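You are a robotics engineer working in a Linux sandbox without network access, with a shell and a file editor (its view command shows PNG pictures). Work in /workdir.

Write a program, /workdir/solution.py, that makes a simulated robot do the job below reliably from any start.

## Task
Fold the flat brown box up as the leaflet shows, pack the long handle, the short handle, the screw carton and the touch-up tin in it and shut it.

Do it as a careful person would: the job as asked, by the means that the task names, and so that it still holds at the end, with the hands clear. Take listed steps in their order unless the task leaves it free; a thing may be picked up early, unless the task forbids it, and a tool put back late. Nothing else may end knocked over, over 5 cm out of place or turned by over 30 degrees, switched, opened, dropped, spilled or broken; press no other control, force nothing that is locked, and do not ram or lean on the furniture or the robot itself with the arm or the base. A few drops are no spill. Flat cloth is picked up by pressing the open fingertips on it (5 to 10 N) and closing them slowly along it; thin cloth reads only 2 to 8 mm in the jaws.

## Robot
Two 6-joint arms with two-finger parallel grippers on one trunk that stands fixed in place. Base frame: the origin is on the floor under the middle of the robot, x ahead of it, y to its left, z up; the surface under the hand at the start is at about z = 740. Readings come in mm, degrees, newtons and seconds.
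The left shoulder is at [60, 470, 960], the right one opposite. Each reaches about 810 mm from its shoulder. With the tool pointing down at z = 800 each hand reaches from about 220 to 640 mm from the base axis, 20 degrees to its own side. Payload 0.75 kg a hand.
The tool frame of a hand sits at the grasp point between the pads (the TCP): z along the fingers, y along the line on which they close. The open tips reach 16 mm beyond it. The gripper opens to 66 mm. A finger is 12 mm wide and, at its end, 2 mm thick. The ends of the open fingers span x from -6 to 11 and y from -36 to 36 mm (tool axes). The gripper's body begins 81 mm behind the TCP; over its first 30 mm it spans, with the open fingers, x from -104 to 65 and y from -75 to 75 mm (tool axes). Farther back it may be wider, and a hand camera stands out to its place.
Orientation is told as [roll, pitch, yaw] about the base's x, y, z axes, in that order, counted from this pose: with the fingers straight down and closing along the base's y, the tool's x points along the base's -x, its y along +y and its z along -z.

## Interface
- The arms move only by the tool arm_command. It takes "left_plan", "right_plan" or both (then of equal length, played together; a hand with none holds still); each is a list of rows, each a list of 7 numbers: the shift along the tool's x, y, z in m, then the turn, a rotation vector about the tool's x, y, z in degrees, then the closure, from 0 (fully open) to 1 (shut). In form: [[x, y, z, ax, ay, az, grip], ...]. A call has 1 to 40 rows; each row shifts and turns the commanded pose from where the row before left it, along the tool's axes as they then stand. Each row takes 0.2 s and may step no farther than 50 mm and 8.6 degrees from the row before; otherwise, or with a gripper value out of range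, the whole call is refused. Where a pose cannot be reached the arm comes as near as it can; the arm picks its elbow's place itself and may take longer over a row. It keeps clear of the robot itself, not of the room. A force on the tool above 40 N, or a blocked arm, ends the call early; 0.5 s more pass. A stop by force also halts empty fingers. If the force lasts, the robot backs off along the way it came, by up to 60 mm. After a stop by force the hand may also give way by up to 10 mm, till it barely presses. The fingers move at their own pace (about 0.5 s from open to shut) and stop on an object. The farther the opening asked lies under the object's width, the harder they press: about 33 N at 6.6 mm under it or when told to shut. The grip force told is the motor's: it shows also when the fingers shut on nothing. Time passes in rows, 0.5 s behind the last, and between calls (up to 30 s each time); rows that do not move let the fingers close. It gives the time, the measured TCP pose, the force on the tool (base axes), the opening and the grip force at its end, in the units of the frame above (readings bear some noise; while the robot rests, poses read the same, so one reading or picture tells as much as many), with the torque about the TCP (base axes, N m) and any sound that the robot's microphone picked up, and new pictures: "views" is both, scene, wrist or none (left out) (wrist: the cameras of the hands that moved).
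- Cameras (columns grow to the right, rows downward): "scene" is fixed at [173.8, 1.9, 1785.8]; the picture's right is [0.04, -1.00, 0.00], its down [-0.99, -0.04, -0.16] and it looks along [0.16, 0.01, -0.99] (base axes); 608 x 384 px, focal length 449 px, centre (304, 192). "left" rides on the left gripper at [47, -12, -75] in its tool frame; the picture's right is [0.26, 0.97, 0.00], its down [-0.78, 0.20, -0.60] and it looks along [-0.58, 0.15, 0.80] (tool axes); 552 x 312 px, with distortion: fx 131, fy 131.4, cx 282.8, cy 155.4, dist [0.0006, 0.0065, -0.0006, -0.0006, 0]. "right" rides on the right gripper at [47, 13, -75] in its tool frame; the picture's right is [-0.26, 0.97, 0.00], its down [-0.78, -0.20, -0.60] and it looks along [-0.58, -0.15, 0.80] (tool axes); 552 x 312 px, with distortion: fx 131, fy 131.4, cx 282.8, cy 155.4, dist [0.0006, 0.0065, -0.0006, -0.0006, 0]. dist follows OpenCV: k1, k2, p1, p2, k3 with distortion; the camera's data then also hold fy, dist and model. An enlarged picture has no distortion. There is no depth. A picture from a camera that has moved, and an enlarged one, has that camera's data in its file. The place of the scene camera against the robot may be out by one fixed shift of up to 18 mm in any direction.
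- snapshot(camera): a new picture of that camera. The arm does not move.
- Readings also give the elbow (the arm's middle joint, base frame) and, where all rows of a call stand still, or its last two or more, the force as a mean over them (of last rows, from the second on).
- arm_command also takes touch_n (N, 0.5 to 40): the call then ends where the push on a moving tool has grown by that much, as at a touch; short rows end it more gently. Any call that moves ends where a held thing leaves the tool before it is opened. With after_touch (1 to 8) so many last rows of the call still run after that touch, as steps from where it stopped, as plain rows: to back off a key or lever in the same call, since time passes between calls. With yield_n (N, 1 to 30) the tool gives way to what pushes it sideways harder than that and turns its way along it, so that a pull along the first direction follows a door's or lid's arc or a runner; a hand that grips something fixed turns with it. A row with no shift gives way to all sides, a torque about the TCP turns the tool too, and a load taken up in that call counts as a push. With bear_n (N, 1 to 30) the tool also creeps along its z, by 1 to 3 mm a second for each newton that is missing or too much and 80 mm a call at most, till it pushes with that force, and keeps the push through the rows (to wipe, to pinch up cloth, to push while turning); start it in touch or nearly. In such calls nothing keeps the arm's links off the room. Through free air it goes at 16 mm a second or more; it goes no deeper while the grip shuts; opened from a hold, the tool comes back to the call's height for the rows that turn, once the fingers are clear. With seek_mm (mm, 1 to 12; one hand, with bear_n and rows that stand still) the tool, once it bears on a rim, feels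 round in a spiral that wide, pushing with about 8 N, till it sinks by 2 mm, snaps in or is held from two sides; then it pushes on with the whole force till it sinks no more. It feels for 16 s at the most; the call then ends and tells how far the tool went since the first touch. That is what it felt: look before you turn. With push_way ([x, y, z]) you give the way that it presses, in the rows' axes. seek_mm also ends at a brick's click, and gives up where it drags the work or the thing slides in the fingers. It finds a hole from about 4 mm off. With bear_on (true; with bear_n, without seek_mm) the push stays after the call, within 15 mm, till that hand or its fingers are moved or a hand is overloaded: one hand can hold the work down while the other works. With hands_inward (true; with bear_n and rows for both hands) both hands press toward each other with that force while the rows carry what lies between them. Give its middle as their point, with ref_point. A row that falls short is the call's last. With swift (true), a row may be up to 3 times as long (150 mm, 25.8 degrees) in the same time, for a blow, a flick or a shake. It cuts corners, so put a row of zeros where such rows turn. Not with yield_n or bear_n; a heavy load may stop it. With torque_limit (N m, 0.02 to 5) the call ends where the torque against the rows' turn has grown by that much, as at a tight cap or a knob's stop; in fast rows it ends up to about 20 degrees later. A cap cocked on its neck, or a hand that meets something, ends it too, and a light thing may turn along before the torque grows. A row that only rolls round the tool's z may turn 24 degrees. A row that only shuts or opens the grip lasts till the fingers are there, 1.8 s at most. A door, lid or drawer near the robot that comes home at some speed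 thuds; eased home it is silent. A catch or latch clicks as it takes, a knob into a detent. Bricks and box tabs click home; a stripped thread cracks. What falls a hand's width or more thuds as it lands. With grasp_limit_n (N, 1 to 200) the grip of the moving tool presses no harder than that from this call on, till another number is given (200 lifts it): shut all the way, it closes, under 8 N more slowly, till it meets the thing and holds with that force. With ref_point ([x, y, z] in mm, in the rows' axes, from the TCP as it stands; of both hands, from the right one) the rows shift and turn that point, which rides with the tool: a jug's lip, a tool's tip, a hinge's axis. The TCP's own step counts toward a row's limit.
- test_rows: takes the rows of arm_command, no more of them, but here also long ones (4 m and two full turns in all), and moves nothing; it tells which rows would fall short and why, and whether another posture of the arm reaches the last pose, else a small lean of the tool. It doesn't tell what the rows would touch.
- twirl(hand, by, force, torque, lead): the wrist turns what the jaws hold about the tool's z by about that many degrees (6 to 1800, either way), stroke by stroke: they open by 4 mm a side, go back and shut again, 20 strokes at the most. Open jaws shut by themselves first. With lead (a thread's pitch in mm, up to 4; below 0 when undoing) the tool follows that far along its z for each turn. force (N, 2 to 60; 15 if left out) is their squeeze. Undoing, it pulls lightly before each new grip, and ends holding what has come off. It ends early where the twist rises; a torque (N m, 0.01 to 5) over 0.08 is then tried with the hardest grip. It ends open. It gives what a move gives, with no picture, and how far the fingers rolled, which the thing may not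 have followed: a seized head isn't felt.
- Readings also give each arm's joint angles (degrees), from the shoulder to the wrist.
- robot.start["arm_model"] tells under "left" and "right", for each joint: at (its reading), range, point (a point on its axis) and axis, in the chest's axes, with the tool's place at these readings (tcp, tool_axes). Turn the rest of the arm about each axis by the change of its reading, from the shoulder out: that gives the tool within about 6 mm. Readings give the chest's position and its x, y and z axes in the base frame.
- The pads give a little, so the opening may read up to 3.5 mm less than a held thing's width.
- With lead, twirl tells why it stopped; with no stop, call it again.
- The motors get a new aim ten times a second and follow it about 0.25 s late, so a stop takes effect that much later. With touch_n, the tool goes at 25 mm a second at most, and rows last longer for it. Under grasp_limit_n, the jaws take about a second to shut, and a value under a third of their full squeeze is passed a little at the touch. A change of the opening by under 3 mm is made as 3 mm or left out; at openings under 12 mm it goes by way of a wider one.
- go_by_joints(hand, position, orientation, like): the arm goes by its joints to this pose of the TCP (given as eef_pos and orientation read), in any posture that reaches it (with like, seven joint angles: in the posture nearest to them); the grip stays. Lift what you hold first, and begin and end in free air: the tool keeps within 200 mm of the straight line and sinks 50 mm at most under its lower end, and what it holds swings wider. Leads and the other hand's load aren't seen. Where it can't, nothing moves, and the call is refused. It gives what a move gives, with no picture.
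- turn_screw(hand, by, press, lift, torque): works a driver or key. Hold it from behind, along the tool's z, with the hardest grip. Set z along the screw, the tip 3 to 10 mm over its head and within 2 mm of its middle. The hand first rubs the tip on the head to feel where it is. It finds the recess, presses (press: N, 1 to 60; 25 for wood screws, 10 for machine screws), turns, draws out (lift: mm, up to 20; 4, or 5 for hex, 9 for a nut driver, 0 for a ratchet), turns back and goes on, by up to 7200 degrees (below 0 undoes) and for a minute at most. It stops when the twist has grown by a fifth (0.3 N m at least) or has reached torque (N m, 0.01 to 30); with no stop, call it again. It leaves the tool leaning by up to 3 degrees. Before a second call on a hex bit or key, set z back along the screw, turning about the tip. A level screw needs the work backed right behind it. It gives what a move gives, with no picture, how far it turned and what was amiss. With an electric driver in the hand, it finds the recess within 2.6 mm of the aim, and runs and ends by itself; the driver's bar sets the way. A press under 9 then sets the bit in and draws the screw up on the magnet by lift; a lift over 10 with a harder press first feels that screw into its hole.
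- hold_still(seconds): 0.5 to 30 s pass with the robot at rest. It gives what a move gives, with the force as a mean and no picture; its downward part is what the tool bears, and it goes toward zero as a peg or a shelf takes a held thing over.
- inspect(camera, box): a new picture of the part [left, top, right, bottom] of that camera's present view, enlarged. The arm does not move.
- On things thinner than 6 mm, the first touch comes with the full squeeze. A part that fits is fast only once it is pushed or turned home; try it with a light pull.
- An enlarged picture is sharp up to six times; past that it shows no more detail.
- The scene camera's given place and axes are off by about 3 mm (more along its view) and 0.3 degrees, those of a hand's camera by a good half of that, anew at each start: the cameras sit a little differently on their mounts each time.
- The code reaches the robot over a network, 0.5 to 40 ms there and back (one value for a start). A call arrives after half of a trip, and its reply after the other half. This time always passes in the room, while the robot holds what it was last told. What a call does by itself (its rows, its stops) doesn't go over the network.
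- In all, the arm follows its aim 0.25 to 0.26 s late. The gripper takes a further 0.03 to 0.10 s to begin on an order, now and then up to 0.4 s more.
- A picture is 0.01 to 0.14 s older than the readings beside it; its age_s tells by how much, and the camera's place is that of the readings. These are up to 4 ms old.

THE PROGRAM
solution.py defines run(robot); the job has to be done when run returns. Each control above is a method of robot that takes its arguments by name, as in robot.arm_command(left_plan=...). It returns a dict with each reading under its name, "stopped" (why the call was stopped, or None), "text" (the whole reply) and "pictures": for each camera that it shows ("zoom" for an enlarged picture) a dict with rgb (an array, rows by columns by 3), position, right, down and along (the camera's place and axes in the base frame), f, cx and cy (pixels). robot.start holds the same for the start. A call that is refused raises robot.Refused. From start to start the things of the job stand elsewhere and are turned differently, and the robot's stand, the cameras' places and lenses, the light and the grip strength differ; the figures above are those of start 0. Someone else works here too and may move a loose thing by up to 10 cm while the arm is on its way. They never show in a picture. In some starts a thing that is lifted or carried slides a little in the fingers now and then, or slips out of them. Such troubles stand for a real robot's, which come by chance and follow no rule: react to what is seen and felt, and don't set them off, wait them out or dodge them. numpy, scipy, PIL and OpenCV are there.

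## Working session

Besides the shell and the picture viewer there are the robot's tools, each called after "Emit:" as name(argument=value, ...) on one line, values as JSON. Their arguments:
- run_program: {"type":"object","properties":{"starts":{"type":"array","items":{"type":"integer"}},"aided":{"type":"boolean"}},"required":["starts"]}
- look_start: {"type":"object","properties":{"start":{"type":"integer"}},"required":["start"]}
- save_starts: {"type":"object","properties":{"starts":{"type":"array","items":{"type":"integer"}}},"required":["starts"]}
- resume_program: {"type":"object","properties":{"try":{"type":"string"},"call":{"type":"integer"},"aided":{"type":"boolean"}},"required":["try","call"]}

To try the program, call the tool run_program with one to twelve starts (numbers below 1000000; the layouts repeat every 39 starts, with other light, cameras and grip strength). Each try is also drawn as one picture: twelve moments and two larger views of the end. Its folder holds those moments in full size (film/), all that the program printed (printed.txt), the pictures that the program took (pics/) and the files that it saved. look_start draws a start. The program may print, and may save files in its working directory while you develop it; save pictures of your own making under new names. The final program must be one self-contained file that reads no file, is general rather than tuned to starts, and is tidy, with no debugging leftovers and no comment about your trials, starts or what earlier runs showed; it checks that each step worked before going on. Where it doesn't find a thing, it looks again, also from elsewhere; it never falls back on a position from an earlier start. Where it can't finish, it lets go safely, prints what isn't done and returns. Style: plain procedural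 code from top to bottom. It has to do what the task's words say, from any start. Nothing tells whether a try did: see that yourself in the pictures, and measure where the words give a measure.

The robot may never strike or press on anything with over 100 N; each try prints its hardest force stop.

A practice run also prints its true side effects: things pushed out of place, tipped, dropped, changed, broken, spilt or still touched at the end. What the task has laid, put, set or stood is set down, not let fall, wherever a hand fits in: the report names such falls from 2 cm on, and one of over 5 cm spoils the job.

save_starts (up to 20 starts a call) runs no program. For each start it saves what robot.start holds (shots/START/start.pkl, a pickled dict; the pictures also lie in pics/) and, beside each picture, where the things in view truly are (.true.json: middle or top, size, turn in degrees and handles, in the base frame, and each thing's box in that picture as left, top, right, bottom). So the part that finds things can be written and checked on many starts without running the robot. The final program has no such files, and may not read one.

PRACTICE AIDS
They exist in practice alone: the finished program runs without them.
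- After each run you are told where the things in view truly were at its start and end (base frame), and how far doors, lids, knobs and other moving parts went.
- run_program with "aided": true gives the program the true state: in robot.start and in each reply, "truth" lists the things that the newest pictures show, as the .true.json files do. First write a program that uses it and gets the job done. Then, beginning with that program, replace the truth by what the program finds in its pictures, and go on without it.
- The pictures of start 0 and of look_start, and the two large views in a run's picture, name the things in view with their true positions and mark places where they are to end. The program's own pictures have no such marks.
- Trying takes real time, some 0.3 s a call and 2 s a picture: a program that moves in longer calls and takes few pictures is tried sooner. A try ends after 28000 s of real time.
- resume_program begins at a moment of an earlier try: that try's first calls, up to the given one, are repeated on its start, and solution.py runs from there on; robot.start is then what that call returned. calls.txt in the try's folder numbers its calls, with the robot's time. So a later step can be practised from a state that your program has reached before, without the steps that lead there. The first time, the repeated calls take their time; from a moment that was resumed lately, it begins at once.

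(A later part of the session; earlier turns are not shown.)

```bash
cd /workdir; cat src/c_see.py
```

```text
# ---------------------------------------------------------------- pictures as maps of the table

CORNER = np.array([100, -540])      # maps have 1 mm cells, with x along the columns and y along the rows
GRID = np.dstack([*np.meshgrid(np.arange(100, 800), np.arange(-540, 720)), np.full((1260, 700), TABLE)])
OPEN_FINGERS = np.array([[(x, s * y, 16 - back) for back in (0, 80) for x in (-2 - .14 * back, 8 + .21 * back)
                          for y in (33, 36 + .43 * back)] for s in (-1, 1)])   # in tool axes


def project(picture, rotation, eye, points):
    """Pixels and depths of points, for a camera with these axes at eye."""
    seen = (points - eye) @ rotation
    depth = seen[..., 2]
    a, b = seen[..., 0] / np.maximum(depth, 1), seen[..., 1] / np.maximum(depth, 1)
    if picture.get('dist') is not None:
        k1, k2, p1, p2, k3 = picture['dist']
        square = a * a + b * b
        swell = 1 + square * (k1 + square * (k2 + square * k3))
        a, b = (a * swell + 2 * p1 * a * b + p2 * (square + 2 * a * a),
                b * swell + p1 * (square + 2 * b * b) + 2 * p2 * a * b)
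    column, row = a * picture['f'] + picture['cx'], b * picture.get('fy', picture['f']) + picture['cy']
    return np.stack([column, row], -1), depth


def told_pose(picture):
    axes = np.array([picture[axis] for axis in ('right', 'down', 'along')]).T
    return rot(*rotvec(axes)), np.array(picture['position'])


def camera_pose(camera):
    """The axes and the position of a camera as it stands now."""
    if camera == 'scene':
        return state['scene']
    position, rotation = true_pose(camera, read_joints(camera))
    return rotation @ arms[camera]['camera axes'], position + rotation @ arms[camera]['camera']


def close_up(camera, points, pose=None):
    """An enlarged picture of the part of a camera's view that holds these points."""
    lens = state['robot'].start['pictures'][camera]
    height, width = lens['rgb'].shape[:2]
    pixels = project(lens, *(pose or camera_pose(camera)), points)[0]
    low = np.clip(pixels.min(0), 0, [width - 60, height - 40])
    high = np.clip(pixels.max(0), low + [60, 40], [width, height])
    return state['robot'].inspect(camera=camera, box=[int(x) for x in (*low, *high)])['pictures']['zoom']


def on_table(layer, picture, rotation, eye, cells=GRID):
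    """The values of a picture's layer at these cells of the table; 0 where they are out of view."""
    pixels, depth = project(picture, rotation, eye, cells)
    pixels = np.where(depth[..., None] > 20, np.clip(pixels - .5, -9, 9999), -9).astype(np.float32)
    return cv2.remap(layer, pixels, None, cv2.INTER_LINEAR)


def warmth_and_light(picture):
    """Warmth is about 0.25 for card and brass, 0.08 for white, grey and black, and 0 for the blue table."""
    rgb = cv2.GaussianBlur(picture['rgb'].astype(np.float32), (0, 0), .75)
    light = rgb.sum(-1)
    layers = np.dstack([(rgb[..., 0] - rgb[..., 2]) / (light + 15), light])
    for sample in (on_table(layers, picture, *told_pose(picture), GRID[40:1150:4, 185:400:4]), layers):
        bluish = sample[(sample[..., 0] < .03) & (sample[..., 1] > 120), 0]
        if len(bluish) > 100:
            return layers[..., 0] - np.percentile(bluish, 35), light
    return layers[..., 0] + .06, light


def yellowness(picture):
    """About 0.035 more for brass than for card."""
    red, green, blue = cv2.split(cv2.GaussianBlur(picture['rgb'].astype(np.float32), (0, 0), 1))
    return (green - (red + blue) / 2) / (red + green + blue + 15)


def near(place, radius):
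    return np.linalg.norm(GRID[..., :2] - place[:2], axis=2) < radius


def distance_to(mask):
    return cv2.distanceTransform((~mask).astype(np.uint8), cv2.DIST_L2, 3)


def grown(mask, by):
    return distance_to(mask) <= by


def shrunk(mask, by):
    return ~grown(~mask, by)


def map_of(picture, rotation, eye):
    """A picture laid onto the table, as maps of the evidence for (+) or against (-) each kind of surface.

    Card, warm and pale things, paper and any thing are told from the bare table; brass and colourless ones from card.
    """
    layers = np.dstack([*warmth_and_light(picture), yellowness(picture)])
    warmth, light, yellow = cv2.split(on_table(layers, picture, rotation, eye))
    distance = np.linalg.norm(GRID - eye, axis=2)
    weight = np.clip(picture['f'] * (eye[2] - TABLE) / distance ** 2, 0, 1) * np.clip((light - 60) / 50, 0, 1)
    stripe = (warmth < -.13) & (light > 60)     # the deep blue band on the screw carton
    bluish, hue = (warmth < .04) & (light > 90) & ~stripe, cv2.blur(warmth, (7, 7))
    blue = bluish | (hue < .055) & (light > 45) & (light < 130) & ~stripe     # in shadow the table looks less blue
    share = cv2.blur(blue.astype(np.float32), (91, 91))
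    usual = (cv2.blur(light * blue, (91, 91)) + .02 * np.median(light[blue] if blue.any() else 250)) / (share + .02)
    pale = np.where(hue < .03, -1, np.clip((light / usual - 1.35) / .2, -1, 1))
    grey = grown(shrunk(~bluish & (warmth < .16), 2.5), 4)
    warm = np.clip((warmth - .13) / .07, -1, 1) * ~grey
    white = shrunk((pale > 0) & (warmth < .16) | stripe, 1)
    white = shrunk(grown(white | grown(white, 12) & (hue < -.055), 8), 7)     # with the band, even if that is blurred
    on_card = yellow[warm * weight > .1]
    brass = np.clip((cv2.blur(yellow, (3, 3)) - (np.percentile(on_card, 45) if on_card.size else 0)) / .008 - 2, -1, 1)
    card = warm * ~grown(shrunk((brass > 0) & (warm > 0), 3), 6)
    if eye[2] < TABLE + 600:    # from this low the robot hides nothing, so a faint blue is the table in shadow
        card -= grey * np.clip((.1 - warmth) / .04, 0, 1)
    warm = np.where(blue, -1, warm)
    thing = np.where(white, 1, np.maximum(warm, pale * (pale > 0) - (pale <= 0)))
    maps = dict(card=card, warm=warm, thing=thing, brass=brass, pale=np.where(white, 1, -abs(warm)),
                paper=np.where(white, 1, -1 * blue), colourless=np.clip((.16 - warmth) / .04, -1, 1))
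    return dict({key: (value * weight).astype(np.float32) for key, value in maps.items()}, eye=eye, blue=blue & ~white)


def view(camera, points):
    """Take a close-up of these points and lay it onto the table."""
    picture = close_up(camera, points)
    rgb = picture['rgb'].copy()
    for finger in OPEN_FINGERS if camera in arms else ():   # they can look as blue as the table, or as pale as paper
        outline = project(picture, arms[camera]['camera axes'], arms[camera]['camera'], finger)[0]
        cv2.fillConvexPoly(rgb, cv2.convexHull(outline.astype(np.int32)), 0)
    return map_of(dict(picture, rgb=rgb), *camera_pose(camera))


def silhouette(solids, eye, border=0):
    """What these solids hide of the table from eye, as a mask and the window of the map that it belongs to."""
    outlines = []
    for solid in solids:
        stretch = (eye[2] - TABLE) / np.maximum(eye[2] - solid[:, 2:], 40)
        outlines.append(eye[:2] + (solid[:, :2] - eye[:2]) * stretch - CORNER)
    corners, size = np.vstack(outlines), np.array(GRID.shape[1::-1])
    low = np.clip(corners.min(0) - border - 1, 0, size - 1).astype(int)
    high = np.clip(corners.max(0) + border + 2, low + 1, size).astype(int)
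    mask = np.zeros((high - low)[::-1], np.uint8)
    for outline in outlines:
        cv2.fillConvexPoly(mask, cv2.convexHull(((outline - low) * 16).astype(np.int32)), 1, shift=4)
    return mask, np.s_[low[1]:high[1], low[0]:high[0]]


def footprint(solids, margin, eye=(0, 0, 1e6)):
    """The silhouette of these solids with a margin round it, as a mask of the whole map."""
    whole = np.zeros(GRID.shape[:2], bool)
    if solids:
        mask, window = silhouette(solids, np.array(eye), margin)
        whole[window] = grown(mask > 0, margin)
    return whole


def covered(solids, views, key):
    """All the evidence that the solids' silhouettes cover."""
    total = 0
    for seen in views:
        mask, window = silhouette(solids, seen['eye'])
        total += cv2.mean(seen[key][window], mask)[0] * cv2.countNonZero(mask)
    return total


def agreement(solids, views, key):
    """From 1 for an outline that lies on the edges in the views, down to 0 for one that is not seen there."""
    support = seen_at_all = length = 0
    for seen in views:
        mask, window = silhouette(solids, seen['eye'], 9)
        inside = mask > 0
        for sign, band in ((1, shrunk(inside, 1.5) & ~shrunk(inside, 7)), (-1, grown(inside, 8) & ~grown(inside, 2.5))):
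            support += sign * seen[key][window][band].sum()
            seen_at_all += abs(seen[key][window][band]).sum()
            length += band.sum() / len(views)
    return support / max(seen_at_all, .1 * length, 1)


def climb(score, values, steps, halvings=4):
    """Improve the values one at a time, in ever finer steps."""
    values, steps = np.array(values, float), np.array(steps, float)
    best = score(values)
    for _ in range(halvings + 1):
        for _ in range(8):
            before = best
            for step in np.diag(steps):
                for sign in (1, -1):
                    while (trial := score(values + sign * step)) > best:
                        best, values = trial, values + sign * step
            if best == before:
                break
        steps /= 2
    return values


def merged(views, key, height):
    """The views' evidence as one map, for things at this height over the table."""
    total, weight = np.zeros(GRID.shape[:2], np.float32), 1e-6
    for seen in views:
        scale = 1 - height / (seen['eye'][2] - TABLE)
        shift = (seen['eye'][:2] - CORNER) * (1 - scale)
        layer = cv2.warpAffine(seen[key], np.array([[scale, 0, shift[0]], [0, scale, shift[1]]]), GRID.shape[1::-1])
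        total, weight = total + layer, weight + abs(layer)
    return total / np.maximum(weight, .1)


def search(solids, inner, outer, allowed, yaws, cell):
    """The allowed place where the solids' footprint best covers one map and stands out from another; and how well."""
    inner, outer, allowed = (cv2.resize(layer.astype(np.float32), None, fx=1 / cell, fy=1 / cell,
                                        interpolation=cv2.INTER_AREA) for layer in (inner, outer, allowed))
    reach = int((np.linalg.norm(np.vstack(solids)[:, :2], axis=1).max() + 16) / cell)
    best, place = -9, None
    for yaw in yaws:
        stamp = np.zeros((2 * reach + 1,) * 2, np.uint8)
        for solid in solids:
            outline = (solid @ rot(z=yaw).T)[:, :2] / cell + reach
            cv2.fillConvexPoly(stamp, cv2.convexHull((outline * 16).astype(np.int32)), 1, shift=4)
        ring = grown(stamp > 0, 14 / cell) & ~grown(stamp > 0, 5 / cell)
        inside = cv2.filter2D(inner, -1, stamp / stamp.sum(), borderType=cv2.BORDER_CONSTANT)
        clear = -cv2.filter2D(outer, -1, ring / ring.sum(), borderType=cv2.BORDER_CONSTANT)
        score = (inside + clear) / 4 + np.minimum(inside, clear) / 2
        _, top, _, spot = cv2.minMaxLoc(np.where(allowed > .5, score, -2))
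        if top > best:
            best, place = top, np.array([*(CORNER + (np.array(spot) + .5) * cell - .5), yaw])
    return place, best


# ---------------------------------------------------------------- finding the box

def box_at(place, angles):
    return [placed(place, solid) for solid in box_solids(angles)]


def fit_box(views, place, free=(), changed=()):
    """The place and the angles that best explain the views, and how well.

    The free panels may be a little off their believed angles; the changed ones and the ears may stand anywhere.
    """
    believed = np.array([box['angles'][name] for name in free])
    least = np.array([-45 if name.endswith(' ear') else 0 for name in free])
    most = np.array([93 if name in ('back wall', 'lid', 'front wall') else 150 for name in free])

    def score(values):
        beyond = values[3:] - np.clip(values[3:], least, most)
        doubt = np.minimum(((values[3:] - believed) / 10) ** 2, 9).sum() + 20 * abs(beyond).sum()
        angles = dict(box['angles'], **dict(zip(free, values[3:])))
        return covered(box_at(values[:3], angles), views, 'card') - 12 * doubt

    values = np.r_[climb(lambda moved: score(np.r_[moved, believed]), place, [4, 4, 1], 1), believed]
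    for group in (changed, *([name] for name in free if name.endswith(' ear'))):
        trials = np.array([values])
        for index in map(free.index, group):
            angles = np.arange(least[index], most[index], 6 * len(group))
            trials = np.repeat(trials, len(angles), 0)
            trials[:, 3 + index] = np.resize(angles, len(trials))
        values = max([values, *trials], key=score)
    values = climb(score, values, [2, 2, .6] + [6] * len(free), 3)
    angles = dict(box['angles'], **dict(zip(free, values[3:])))
    return values[:3], angles, agreement(box_at(values[:3], angles), views, 'card')


def search_box(views, allowed, yaw):
    """The allowed place, turned by up to 90 degrees from this yaw, where the box is most likely to be."""
    card = merged(views, 'card', 0)
    return search(box_solids(box['angles']), card, card, allowed, yaw + np.arange(-90, 90, 3), 4)[0]


def search_nearby(views):
    return search_box(views, near(box['place'], 160), box['place'][2])


def table_corners(x0, x1, y0, y1):
    return placed((0, 0, 0), prism(rectangle(x0, x1, y0, y1), 30))


def viewpoint(hand, x, y, height, lean):
    """A waypoint for looking down from this height over the table, toward the other hand's side."""
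    s = SIDE[hand]
    return waypoint([x, y, height], rot(x=-s * lean) @ rot(z=-s * 90) @ DOWN, gap=66, place=(0, 0, 0))


def stand_aside():
    go(**{hand: [viewpoint(hand, 330, s * 380, 230, 0)] for hand, s in SIDE.items()})


def find_blank():
    """Find the flat box anywhere on the table and either way round, with more cameras from more sides if need be."""
    views = []
    stand_aside()
    for y, lean, least in ((None, 0, .8), (330, 10, .7), (150, 25, .6)):
        if y is not None:
            go(left=[viewpoint('left', 380, y, 300, lean)] * 2)
            views.append(view('left', table_corners(110, 680, -220, 700)))
        views.append(view('scene', table_corners(110, 680, -220, 700)))
        fits = [fit_box(views, search_box(views, GRID[..., 0] < 620, yaw)) for yaw in (0, 180)]
        place, _, sure = max(fits, key=lambda fit: fit[2])
        if sure > least:
            box['place'] = place
            return
    raise Trouble('the flat box was not found')


def stand_back(farther=0):
    """Take both hands to where their cameras look down at the box from its two ends."""
    x, y = np.clip(box['place'][:2], [350, -90], [410, 230])
    beyond = 330 if box['angles']['front wall'] > 60 and y < 0 else 230
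    goals = {'left': viewpoint('left', x, y + beyond + farther, 220, 30),
             'right': viewpoint('right', x, min(y, 100) - 170 - farther, 220, 36)}
    try:
        go(*[[goal] for goal in goals.values()], turn=8)
    except Trouble:
        let_go()
        state['adrift'] = True
    if state['adrift']:
        for hand, goal in goals.items():
            swing(hand, *goal[:2])
        go(*[[goal] for goal in goals.values()])
        state['adrift'] = False


def views_of_box(cameras, margin):
    corners = np.vstack(box_at(box['place'], box['angles']))
    around = np.vstack([corners + [dx, dy, 0] for dx in (-margin, margin) for dy in (-margin, margin)])
    return [view(camera, around) for camera in cameras]


def look_at_box(*changed):
    """Measure where the box is and how its panels stand; changed names the panels that were just worked on."""
    free = [name for name, (parent, *_) in PANELS.items()
            if name in changed or box['angles'][name] > 3 or name.endswith(' ear') and box['angles'][parent] > 30]
    for farther, margin, least in ((0, 45, .75), (70, 150, .7), (140, 150, .6)):
        stand_back(farther)
        views = views_of_box(('scene', 'left', 'right'), margin)
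        place = search_nearby(views) if farther else box['place']
        place, angles, sure = fit_box(views, place, free, changed)
        if sure > least:
            box.update(place=place, angles={**angles, **ROLLED} if angles['front wall'] > LATCHED else angles)
            return
    raise Trouble('the box was not found again')


def glance_at_box():
    """The box's place, as well as it can be seen while the right hand is busy over it."""
    views = views_of_box(('scene', 'left'), 110)
    place, _, sure = fit_box(views, box['place'])
    return place if sure > .75 else fit_box(views, search_nearby(views))[0]


# ---------------------------------------------------------------- calibrating hands and cameras on the flat box

def blank_marks():
    """Marks (point, normal, tangent) on the flat box's outer edge and on its dark slits."""
    flat = footprint(box_at((450, 0, 0), dict.fromkeys(PANELS, 0)), 0)
    edge = []
    for name, (*_, shape) in PANELS.items():
        outline = shape[len(shape) // 2:]
        for start, end in zip(outline, np.roll(outline, -1, 0)):
            length = np.linalg.norm(end - start)
            normal = np.cross(end - start, [0, 0, 1]) / length
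            normal *= np.sign(normal @ (start - outline.mean(0)))
            for point in np.linspace(start, end, 2 * max(1, int(length / 4)) + 1)[1::2]:
                column, row = np.round((point + 5 * normal)[:2] + [450, 0] - CORNER).astype(int)
                if not flat[row, column] and not (name == 'inner wall' and 35 < abs(point[0]) < 76):
                    edge.append((point, normal, (end - start) / length))
    slits = [((s * u, -84.75, 2.2), (0, 1, 0), (1, 0, 0)) for s in END for u in range(40, 72, 3)]
    slits += [((s * 102.5, v, 2.5), (1, 0, 0), (0, 1, 0)) for s in END for v in range(96, 136, 4)]
    return np.array(edge), np.array(slits)


EDGE, SLITS = blank_marks()


def profiles(picture, rotation, eye, marks, layers, reach):
    """For the marks in view: which they are, their pixels, their normals there and the layers sampled along these."""
    points, normals, tangents = marks.transpose(1, 0, 2)
    pixels, depth = project(picture, rotation, eye, points)
    tangent = project(picture, rotation, eye, points + tangents)[0] - pixels
    normal = tangent[:, ::-1] * [1, -1] / (np.linalg.norm(tangent, axis=1, keepdims=True) + 1e-9)
    normal *= np.sign(((project(picture, rotation, eye, points + normals)[0] - pixels) * normal).sum(1, keepdims=True))
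    shown = (depth > 20) & (pixels > 4).all(1) & (pixels < np.array(layers[0].shape[::-1]) - 4).all(1)
    spots = pixels[shown, None] + np.arange(-reach, reach + .1, .5)[:, None] * normal[shown, None] - .5
    samples = [map_coordinates(layer, [spots[..., 1], spots[..., 0]], order=1, mode='nearest') for layer in layers]
    return points[shown], pixels[shown], normal[shown], *samples


def peaks(response, least):
    """For each row of half-pixel samples: how far its peak lies from the middle, and whether it is a clear one."""
    rows, top = np.arange(len(response)), response.argmax(1)
    inner = np.clip(top, 1, response.shape[1] - 2)
    before, at, after = (response[rows, inner + k] for k in (-1, 0, 1))
    vertex = (before - after) / np.minimum(before - 2 * at + after, -1e-6) / 2
    offset = (inner + vertex - (response.shape[1] - 1) / 2) / 2
    return offset[:, None], (at > least) & (top == inner)


def locate_camera(picture, rotation, eye, reaches, loose=5):
    """Refine a camera's pose in the box frame on the flat box's edges. Gives the pose and its spread, or None."""
    layers = warmth_and_light(picture)
    change = np.zeros(6)
    for reach in reaches:
        pose = rot(*change[3:]) @ rotation, eye + change[:3]
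        marks = EDGE.copy()
        facing = ((pose[1] - EDGE[:, 0]) * EDGE[:, 1]).sum(1) > 0
        marks[facing, 0, 2] = .5    # an edge that faces the camera shows its foot
        points, pixels, normals, warmth, light = profiles(picture, *pose, marks, layers, reach + 3)
        plausible = (warmth[:, :-12] > .17) & (warmth[:, 12:] < .07) & (light[:, 12:] > 100)
        offset, clear = peaks((warmth[:, 4:-8] - warmth[:, 8:-4]) * plausible, .05)
        found = [(points[clear], (pixels + offset * normals)[clear], normals[clear])]
        if reach <= 6:
            points, pixels, normals, warmth, light = profiles(picture, *pose, SLITS, layers, 8)
            beside = np.minimum(light[:, :1], light[:, -1:])
            dark = np.maximum(.85 * beside - light, 0)
            clear = (warmth[:, 0] > .17) & (warmth[:, -1] > .17) & (dark > .15 * beside).any(1)
            offset = dark @ np.arange(-8, 8.1, .5)[:, None] / (dark.sum(1, keepdims=True) + 1e-6)
            found.append((points[clear], (pixels + offset * normals)[clear], normals[clear]))
        points, targets, normals = (np.vstack(column) for column in zip(*found))
        if len(points) < 15:
            return None

        def misfit(values):
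            pixels = project(picture, rot(*values[3:]) @ rotation, eye + values[:3], points)[0]
            off, soft = ((pixels - targets) * normals).sum(1), max(.4, reach / 8)
            return np.r_[soft * np.arcsinh(off / soft), values[:3] / 30, values[3:] / loose]

        fit = least_squares(misfit, change, max_nfev=20)
        change = fit.x
    if (abs(fit.fun) < .7).sum() < 70:
        return None
    return rot(*change[3:]) @ rotation, eye + change[:3], np.sqrt(np.diag(np.linalg.inv(fit.jac.T @ fit.jac)))


def locate_mount(hand):
    """Find where a hand's camera truly sits from the edges of the open fingertips in its picture."""
    arm, marks = arms[hand], []
    for s in (-1, 1):
        y = s * gap_of(hand) / 2
        for start, direction, normal, spots in (((-2, y, 16), (1, 0, 0), (0, 0, 1), np.linspace(1.5, 8.2, 8)),
                                                ((-2, y, 16), (-.141, 0, -1), (-1, -s, 0), np.linspace(3, 30, 14)),
                                                ((7.7, y + s * 3.16, 16), (.205, s * .431, -1), (1, s, 0),
                                                 np.linspace(3, 30, 14))):
            marks += [(start + spot * np.array(direction), normal, direction) for spot in spots]
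    marks, axes, told = np.array(marks), arm['camera axes'], arm['camera']
    picture = close_up(hand, np.array([(x, y, 16) for x in (-22, 42) for y in (-55, 55)]), (axes, told))
    light = cv2.GaussianBlur(picture['rgb'].max(2).astype(np.float32), (0, 0), 1)
    for reach in (20, 10, 5, 3):
        points, pixels, normals, samples = profiles(picture, axes, arm['camera'], marks, [light], reach + 2)
        offset, clear = peaks(samples[:, 4:] - samples[:, :-4], 10)

        def misfit(eye):
            off = project(picture, axes, eye, points)[0] - pixels - offset * normals
            return np.r_[(off * normals).sum(1)[clear], (eye - told) / 10]

        arm['camera'] = least_squares(misfit, arm['camera'], loss='cauchy', f_scale=reach / 5).x
    arm['mount'] = arm['camera']


def photograph_blank(hand, middle, higher):
    """Pictures of the flat box from many postures of the wrist, each with the joints' readings."""
    s, shots = SIDE[hand], []
    for dx, dy, z, yaw, outward, sideways in (
            (0, 60, 130, 45, 10, 0), (20, 0, 90, -10, 25, 10), (0, 30, 90, 90, 20, 25), (30, 40, 80, 140, 25, 20),
            (-30, 20, 100, 100, 20, -25), (-20, -30, 70, 60, 33, 0), (-30, 80, 140, 0, -5, 5)):
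        position = np.array([middle[0] + dx, middle[1] + s * dy, TABLE + z + higher])
        bearing = np.degrees(np.arctan2(*(position - shoulder(hand))[1::-1]))
        rotation = rot(z=bearing) @ rot(s * sideways, -outward) @ rot(z=-s * yaw - bearing) @ DOWN
        go(**{hand: [(position, rotation, 66, np.zeros(3))] * 2}, turn=8, views='wrist')
        shots.append((hand, read_joints(hand), state['reply']['pictures'][hand]))
        if 'mount' not in arms[hand] and len(shots) == 6:
            locate_mount(hand)
    go(**{hand: [stay(hand, rise=60), viewpoint(hand, 330, s * 380, 230, 0)]}, turn=8)
    return shots


def calibrate(higher=0):
    """Find the joints' offsets, the cameras' true poses and the flat box's place, so that all pictures agree."""
    def seen_from_above():
        stand_aside()
        return fit_box([view('scene', table_corners(110, 680, -220, 700))], box['place'])[0]

    find_blank()
    before = seen_from_above()
    x, y = np.clip(box['place'][0], 340, 420), box['place'][1]
    shots = photograph_blank('left', (x, np.clip(y, 10, 170)), higher)
    shots += photograph_blank('right', (x - 20, np.clip(y - 70, -60, 30)), higher)
    if abs(seen_from_above() - before).max() > 6:      # the box was moved meanwhile
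        return False
    start = np.r_[box['place'], *[np.r_[arms[hand]['offsets'], arms[hand]['camera']] for hand in SIDE]]
    prior = np.r_[box['place'], *[np.r_[np.zeros(6), arms[hand]['mount']] for hand in SIDE]]
    spread = np.array([20, 20, 3] + ([1.5, 1.5, 1.5, 3, 3, 3] + [.5] * 3) * 2)

    def camera_in_box(values, hand, joints):
        own = values[3:12] if hand == 'left' else values[12:]
        position, rotation = forward(hand, joints + own[:6])
        return (rot(z=-values[2]) @ rotation @ arms[hand]['camera axes'],
                relative(values[:3], position + rotation @ own[6:]))

    def misfit(values):
        terms = [(values - prior) / spread]
        for hand, joints, (rotation, eye, loose) in located:
            axes, position = camera_in_box(values, hand, joints)
            terms += [(position - eye) / (.3 + loose[:3].max() / 2),
                      rotvec(axes @ rotation.T) / (.1 + loose[3:].max() / 2)]
        return np.concatenate(terms)

    for reaches in ((28, 18, 10, 6, 4, 3), (12, 6, 4, 3), (6, 4, 3)):
        located = [(hand, joints, locate_camera(picture, *camera_in_box(start, hand, joints), reaches))
                   for hand, joints, picture in shots]
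        located = [shot for shot in located if shot[2]]
        fit = least_squares(misfit, start, loss='cauchy', f_scale=1.5)
        start = fit.x
    good = [hand for (hand, *_), off in zip(located, fit.fun[21:].reshape(-1, 6)) if abs(off).max() < 4]
    if min(good.count(hand) for hand in SIDE) < 3:
        return False
    box['place'] = fit.x[:3]
    for hand, own in zip(SIDE, fit.x[3:].reshape(2, 9)):
        arms[hand].update(offsets=own[:6], camera=own[6:])
    calibrate_scene()
    return True


def calibrate_scene():
    """Correct the scene camera's pose, so that it sees the flat box where the hands' cameras do."""
    place = box['place']
    rotation, eye = told_pose(state['robot'].start['pictures']['scene'])
    picture = close_up('scene', placed(place, prism(rectangle(-185, 185, -230, 390), 0)))
    seen = [map_of(picture, rotation, eye)]
    flat = box_at(place, box['angles'])
    x, y = climb(lambda shift: covered([solid + [*shift, 0] for solid in flat], seen, 'card'), [0, 0], [8, 8])
    eye = eye - [x, y, 0]
    pose = locate_camera(picture, rot(z=-place[2]) @ rotation, relative(place, eye), (10, 6, 4, 3), loose=.2)
    state['scene'] = (rot(z=place[2]) @ pose[0], placed(place, pose[1])) if pose else (rotation, eye)
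```

```bash
cd /workdir; cat src/d_parts.py
```

```text
# ---------------------------------------------------------------- finding and moving the parts

NO_GRASP = 'no grasp is within reach'
DESCENT = (40, 22, 14, 8, 4, 3.5)   # the fingertips' heights in setting a part down
BODY = np.array([(x, y, -81) for x in (-104, -48, 9, 65) for y in (-75, -25, 25, 75)])  # of the gripper, in tool axes


def part_at(name, place):
    return [placed(place, solid) for solid in PARTS[name]['solids']]


def out_of_box(spot):
    """A place (u, v, turn) in the box as a place (x, y, yaw) on the table."""
    return np.r_[placed(box['place'], [*spot[:2], 0])[:2], box['place'][2] + spot[2]]


def in_tray(place):
    u, v, _ = relative(box['place'], [*place[:2], 0])
    return box['angles']['front wall'] > LATCHED and abs(u) < 102 and abs(v) < 95


def other_parts(*names):
    places = dict(parts, **{name: out_of_box(spot) for name, spot in packed.items()})
    return [solid for name, place in places.items() if name not in names and place is not None
            for solid in part_at(name, place)]


def blot_out(views, solids, margin):
    """Let the views show no part where these solids are."""
    for seen in views:
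        hidden = footprint(solids, margin, seen['eye'])
        for key in ('warm', 'pale', 'thing'):
            seen[key] = np.where(hidden, np.minimum(seen[key], 0), seen[key])


def tray_mouth():
    return [placed(box['place'], MOUTH)] if box['angles']['front wall'] > LATCHED else []


def without_box(views):
    """The views with the box taken out, so that parts show alike on the table and in the tray."""
    views = [dict(seen) for seen in views]
    blot_out(views, box_at(box['place'], box['angles']), 3)
    for seen in views:
        inside, brass, colourless = footprint(tray_mouth(), 0, seen['eye']), seen['brass'], seen['colourless']
        for key, evidence in (('warm', brass), ('pale', colourless), ('thing', np.maximum(brass, colourless))):
            seen[key] = np.where(inside, evidence, seen[key])
    return views


def fit_part(name, views, allowed, strict=False):
    """A part's place in the views, or None if it is not clearly there."""
    key = 'pale' if name == 'screw carton' else 'warm'
    yaws = [0] if name == 'touch-up tin' else range(-180, 180, 6)
    around = merged(views, 'thing', 11)
    if key == 'warm':   # nothing on the robot looks like brass, so brass counts even with deep shadow round it
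        around -= (1 - abs(around)) / 2
    place, score = search(PARTS[name]['solids'], merged(views, key, 11), around, allowed, yaws, 2)
    place = climb(lambda values: covered(part_at(name, values), views, 'thing'), place, [3, 3, 4], 3)
    sure = agreement(part_at(name, place), views, 'thing')
    return place if (score > .65 and sure > .72 if strict else score > .42 and sure > .6) else None


def find_leaflet(views):
    """The place of the leaflet's foot. It leans away from the robot."""
    def score(place):
        return covered([placed(place, LEAFLET)], views, 'paper')

    places = [(x, y, yaw) for x in range(490, 790, 25) for y in range(-100, 401, 60) for yaw in (-9, 0, 9)]
    return climb(score, max(places, key=score), [8, 16, 3], 3)


def find_table_top(views):
    """Where nothing bigger than a part stands on the table. Its legs and struts are as blue, but narrow."""
    broad = np.any([shrunk(grown(seen['blue'], 3), 20) for seen in views], axis=0)
    right_end = CORNER[1] + np.argmax(broad[:, 200:460].mean(1) > .25) - 6
    return shrunk(grown(broad, 60), 48) & (GRID[..., 1] > right_end)


def find_edge(views):
    """The x from which on the blue table top is seen."""
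    share = np.any([seen['blue'] for seen in views], axis=0)[90:940, 70:240].mean(0)
    return CORNER[0] + 70 + np.argmax(share > share.max() / 2)


def find_headroom():
    """For each cell: how far it is from the tall things at the back of the table; below 0 among them."""
    low = [*box_at(box['place'], box['angles']), placed(state['leaflet'], LEAFLET * [.25, 1, .25])]
    tall = ~state['bare'] & ~footprint(low, 15) & (GRID[..., 0] > 600)
    return distance_to(tall) - distance_to(~tall)


def find_parts(views):
    """Check the packed parts, and find the others on the table or in the tray. Tells if all are seen clearly."""
    rest = without_box(views)
    sought = [name for name in PARTS
              if name not in packed or covered(part_at(name, out_of_box(packed[name])), rest, 'thing') < 0]
    parts.update(dict.fromkeys(PARTS))
    blot_out(rest, other_parts(*sought), 5)
    allowed = (GRID[..., 0] < 720) & ~footprint(box_at(box['place'], box['angles']), 8) | footprint(tray_mouth(), 0)
    for strict in (True, False):     # the clearly seen parts first, so that none is taken for a half hidden one
        sought = [name for name in sought if parts[name] is None]
        for name in sought:
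            parts[name] = fit_part(name, rest, allowed, strict)
            if parts[name] is not None:
                blot_out(rest, part_at(name, parts[name]), 4)
                packed.pop(name, None)
        allowed &= np.outer(state['bare'].any(1), state['bare'].any(0))     # pale floor can pass for a dim carton
    return not sought


def survey():
    """Find the parts, the bare table and what stands on it, from more places if need be."""
    views = []
    if tray_mouth():
        go(right=[viewpoint('right', *box['place'][:2], 170, 0)] * 2, turn=8)
        views.append(view('right', placed(box['place'], MOUTH * [1.2, 1.2, 1])))
    for number, (x, y, lean) in enumerate(((400, -430, 5), (420, -270, 15), (330, -200, 25), (480, -380, 20))):
        go(right=[viewpoint('right', x, y, 250, lean)] * 2, turn=8)
        if number == 0:
            views.append(view('scene', table_corners(180, 760, -500, 400)))
        views.append(view('right', table_corners(180, 720, -500, 120)))
        state['bare'] = find_table_top(views)
        if number > 0 and find_parts(views):
            break
    state.update(edge=find_edge(views), leaflet=find_leaflet(views))
    state['headroom'] = find_headroom()


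def parking_places(name, taken):
    """Free places for a part beside the box, the handiest first."""
    leaflet = placed(state['leaflet'], LEAFLET)
    room = distance_to(taken | grown(~state['bare'], 10) | footprint([leaflet, *other_parts(name)], 10))
    low, high = np.vstack(PARTS[name]['solids']).min(0), np.vstack(PARTS[name]['solids']).max(0)
    spots = np.array([(x, y, 0) for x in np.linspace(low[0], high[0], 9) for y in (low[1], 0, high[1])])
    options = []
    for x in range(280, 600, 12):
        for y in range(-460, -190, 12):
            for yaw in range(-180, 180, 45):
                columns, rows = (placed((x, y, yaw), spots)[:, :2] - CORNER).astype(int).T
                gaps = room[rows, columns]
                if gaps.min() > 4 and np.linalg.norm([x - 60, y + 470]) < 560:
                    cost = 8 * max(0, 14 - gaps.min()) + gaps.mean() + np.hypot(x - 420, y + 280) / 12
                    options.append((cost, (x, y, yaw)))
    return [place for _, place in sorted(options)[:60]]


def grasp_point(grasp, place, height, gap):
    """The waypoint for a grasp of a part at place, with the lower fingertip this high when the jaws are open."""
    x, y, rotation, opening = grasp
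    spot = np.array([x, y, height + 3 * in_tray(place) + abs(rotation[2, 1]) * opening / 2])
    spot[:2] += ((lowest_corner(rotation)[0] - 3) * rotation[:, 0] + 6 * rotation[:, 2])[:2]
    return waypoint(spot, rotation, 0, gap, place=place)


def robot_allows(goal, margin):
    """Whether the right hand can come down to this pose and keep this margin toward the trunk."""
    now, above = arms['right']['joints'], joints_for('right', goal[0] + [0, 0, 90], goal[1])
    poses = [arms['right']['command'], forward('right', (now + above) / 2), forward('right', above)]
    poses.append((poses[-1][0] - [margin, 0, 96], poses[-1][1]))
    rows = [[*(end - start) @ axes / 1000, *rotvec(axes.T @ rotation), 0]
            for (start, axes), (end, rotation) in zip(poses, poses[1:])]
    return 'fall short' not in state['robot'].test_rows(right_plan=np.array(rows).tolist())['text']


def within_reach(goal):
    for rise in (0, 90):
        joints = joints_for('right', goal[0] + [0, 0, rise], goal[1])
        if joints is None or joints[2] < 19 or abs(joints[5]) > 160 or abs(joints[3]) > 80 or not 20 < joints[4] < 120:
            return False
    return np.linalg.norm(wrist_of('right', *goal[:2])) < REACH


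def headroom(goal):
    """How far the gripper's body stays from tall things at this pose."""
    columns, rows = np.clip((goal[0] + BODY @ goal[1].T)[:, :2] - CORNER, 0, [699, 1259]).astype(int).T
    return state['headroom'][rows, columns].min()


def reachable_goal(grasp, width, goals):
    for goal in goals:
        drop = grasp_point(grasp, goal, 3, width)
        if headroom(drop) > 10 and within_reach(drop):
            return goal
    return None


def choose_grasp(name, goals, into_box):
    """The most upright grasp that reaches the part and one of the goals, with room for the fingers and the gripper.

    Into the box a part goes held by its middle and nearly upright; to be moved on the table it may be held askew.
    Grasps like one that has just failed at this place are shunned.
    """
    place, margin = parts[name], (10, 18, 4)[state['balks'] % 3]
    failed = [rotation for position, rotation in state['failed'] if np.linalg.norm(position[:2] - place[:2]) < 15]
    walls = [solid for solid in box_at(box['place'], box['angles']) if solid[:, 2].max() > TABLE + 20]
    room = np.minimum(distance_to(footprint(other_parts(name), 0)), distance_to(footprint(walls, 0)) - 12)
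    postures = [(lean, 0) for lean in range(-15, 16, 5)]
    if not into_box:
        postures = [(lean, tilt) for lean in range(-40, 31, 5) for tilt in (0, -5, 5, -10, 10)]
    options = []
    for x, y, turn, width in PARTS[name]['grips']:
        for opening in (min(66, width + 22), min(66, width + 12)) if abs(x) < 20 or not into_box else ():
            fingers = [(x, y, 0) + rot(z=turn) @ [dx, s * (opening / 2 + 5), 0] for s in (-1, 1) for dx in (-6, 6)]
            columns, rows = (placed(place, fingers)[:, :2] - CORNER).astype(int).T
            cost = abs(x) + (width + 22 - opening) + 6 * max(0, 10 - room[rows, columns].min())
            for lean, tilt in postures:
                grasp = x, y, rot(z=turn) @ rot(y=lean) @ rot(x=tilt) @ DOWN, opening
                pick = grasp_point(grasp, place, 3, width)
                risk = 1.2 * max(0, np.linalg.norm(wrist_of('right', *pick[:2])) - PARTS[name]['reach'])
                risk += 3 * max(0, 20 - headroom(pick))
                risk += sum(max(0, 25 - np.linalg.norm(rotvec(rotation.T @ pick[1])) / 2) for rotation in failed)
                if room[rows, columns].min() > -4 and not (into_box and risk > 30):
                    options.append((cost + risk + abs(lean) + 2.5 * abs(tilt), width, grasp))
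    for _, width, grasp in sorted(options, key=lambda option: option[0]):
        pick = grasp_point(grasp, place, 3, width)
        if within_reach(pick):
            goal = reachable_goal(grasp, width, goals)
            if goal is not None and robot_allows(pick, margin) and robot_allows(grasp_point(grasp, goal, 3, width), 4):
                return grasp, width, goal
    return None


def plan_move(name, taken, into_box):
    """A grasp, its width and a goal: the part's slot if that is wanted and within reach, else a place not taken."""
    if parts[name] is None:
        raise Trouble(f'the {name} was not found')
    slots = [out_of_box((*PARTS[name]['slot'], turn)) for turn in (0, 180)]
    plan = into_box and choose_grasp(name, slots, True) or choose_grasp(name, parking_places(name, taken), False)
    if not plan:
        raise Trouble(NO_GRASP)
    return plan


def look_at_part(name, grasp):
    """Measure a part's place anew from just above it. Tells if it lies about as believed, so that the grasp fits."""
    believed = parts[name]
    hover = grasp_point(grasp, believed, 80, 66)
    go(right=[stay('right', rise=max(0, hover[0][2] - aim('right')[0][2])), hover, hover], turn=8)
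    views = without_box([view('right', placed(believed, prism(rectangle(-95, 95, -60, 60), 20)))])
    blot_out(views, other_parts(name), 2)
    place = parts[name] = fit_part(name, views, near(believed, 25))
    if place is None:
        raise Trouble(f'the {name} is not where it was')
    period = {'screw carton': 180, 'touch-up tin': 1e-6}.get(name, 360)
    place[2] = believed[2] + (place[2] - believed[2] + period / 2) % period - period / 2
    return abs(place - believed).max() < 14


def pick_up(name, grasp, width):
    """Take a part and lift it clear. Gives the place where it lay."""
    place = parts[name]
    go(right=[grasp_point(grasp, place, height, grasp[3]) for height in (35, 22, 10, 3, 2)], step=12)
    go(right=[grasp_point(grasp, place, 3.5, 0)] * 10, grasp_limit_n=PARTS[name]['squeeze'])
    parts[name] = None
    if not -5 < gap_of('right') - width < 4:
        raise Trouble(f'the jaws did not close on the {name}')
    go(right=[grasp_point(grasp, place, height, 0) for height in (12, 25, 79 if in_tray(place) else 45)], step=20)
    return place


def lower_into_box(grasp, goal):
    """Take the held part over the front wall and then low along to its slot, unless the box is moved meanwhile."""
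    u, v, _ = relative(box['place'], [*goal[:2], 0])
    outside, inside = (out_of_box((u, at, goal[2] - box['place'][2])) for at in (-175, min(v, -42)))
    if not in_tray(aim('right')[0]):
        go(right=[grasp_point(grasp, outside, height, 0) for height in (45, 82)], step=20)
    for leg in ([(inside, 79), (inside, 51)], [(inside, 40)] + [(goal, height) for height in DESCENT]):
        go(right=[grasp_point(grasp, place, height, 0) for place, height in leg], step=18)
        seen = glance_at_box()
        if np.linalg.norm(seen - box['place']) > 10:
            box['place'] = seen
            return False
    return True


def release(name, grasp, width, goal):
    held = -5 < gap_of('right') - width < 4
    go(right=[grasp_point(grasp, goal, 3.5 + rise, min(66, width + 9)) for rise in (0, 0, 0, 87)], step=15)
    if not held:
        raise Trouble(f'the {name} was lost on the way')


def set_down(name, grasp, width, goal):
    """Carry the held part at its present height to a place on the table and set it down."""
    cruise = aim('right')[0][2] - grasp_point(grasp, goal, 0, 0)[0][2]
    go(right=[grasp_point(grasp, goal, cruise, 0)], step=20)
    go(right=[grasp_point(grasp, goal, height, 0) for height in DESCENT], step=12)
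    release(name, grasp, width, goal)
    parts[name] = np.array(goal, float)


def pack_part(name, taken, grasp, width, slot):
    """Put a part into its slot; if the box is moved from under it, put it back on the table."""
    place = pick_up(name, grasp, width)
    if lower_into_box(grasp, slot):
        release(name, grasp, width, slot)
        packed[name] = (*PARTS[name]['slot'], slot[2] - box['place'][2])
    else:
        print(f'The box was moved while the {name} was on its way.')
        goals = parking_places(name, taken | footprint(box_at(box['place'], box['angles']), 45))
        go(right=[stay('right', rise=TABLE + 97 - aim('right')[0][2])], step=15)
        set_down(name, grasp, width, reachable_goal(grasp, width, goals) or place)
    look_at_box()


def shift_part(name, taken, into_box=False):
    """Move a part into its slot or out of the way. After trouble, look anew where everything is."""
    place, plan = parts[name], None
    try:
        plan = plan_move(name, taken, into_box)
        if not look_at_part(name, plan[0]):
            go(right=[stay('right', rise=90)])
            place, plan = parts[name], plan_move(name, taken, into_box)
            look_at_part(name, plan[0])
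        if in_tray(plan[2]):
            pack_part(name, taken, *plan)
        else:
            pick_up(name, *plan[:2])
            set_down(name, *plan)
    except Trouble as trouble:
        print(f'Moving the {name}: {trouble}')
        state['balks'] += str(trouble) in (TRUNK, NO_GRASP)
        if plan:
            state['failed'].append((place, grasp_point(plan[0], place, 0, 0)[1]))
        let_go()
        look_at_box()
        survey()


def swept(places):
    """The part of the table that the flat box and the fingers round it cover, at and between these places."""
    outlines = [placed(place, prism(rectangle(-half, half, -front, 350), 0))
                for place in places for half, front in ((115, 192), (150, 150))]
    return footprint([np.vstack(outlines)], 22)


def clear_the_way(taken):
    """Move the parts that lie on the taken part of the table out of it."""
    for _ in range(9):
        in_the_way = [name for name, place in parts.items()
                      if place is None or (footprint(part_at(name, place), 0) & taken).any()]
        if not in_the_way:
            return
        shift_part(in_the_way[0], taken)
    raise Trouble('the parts could not be moved out of the way')
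```

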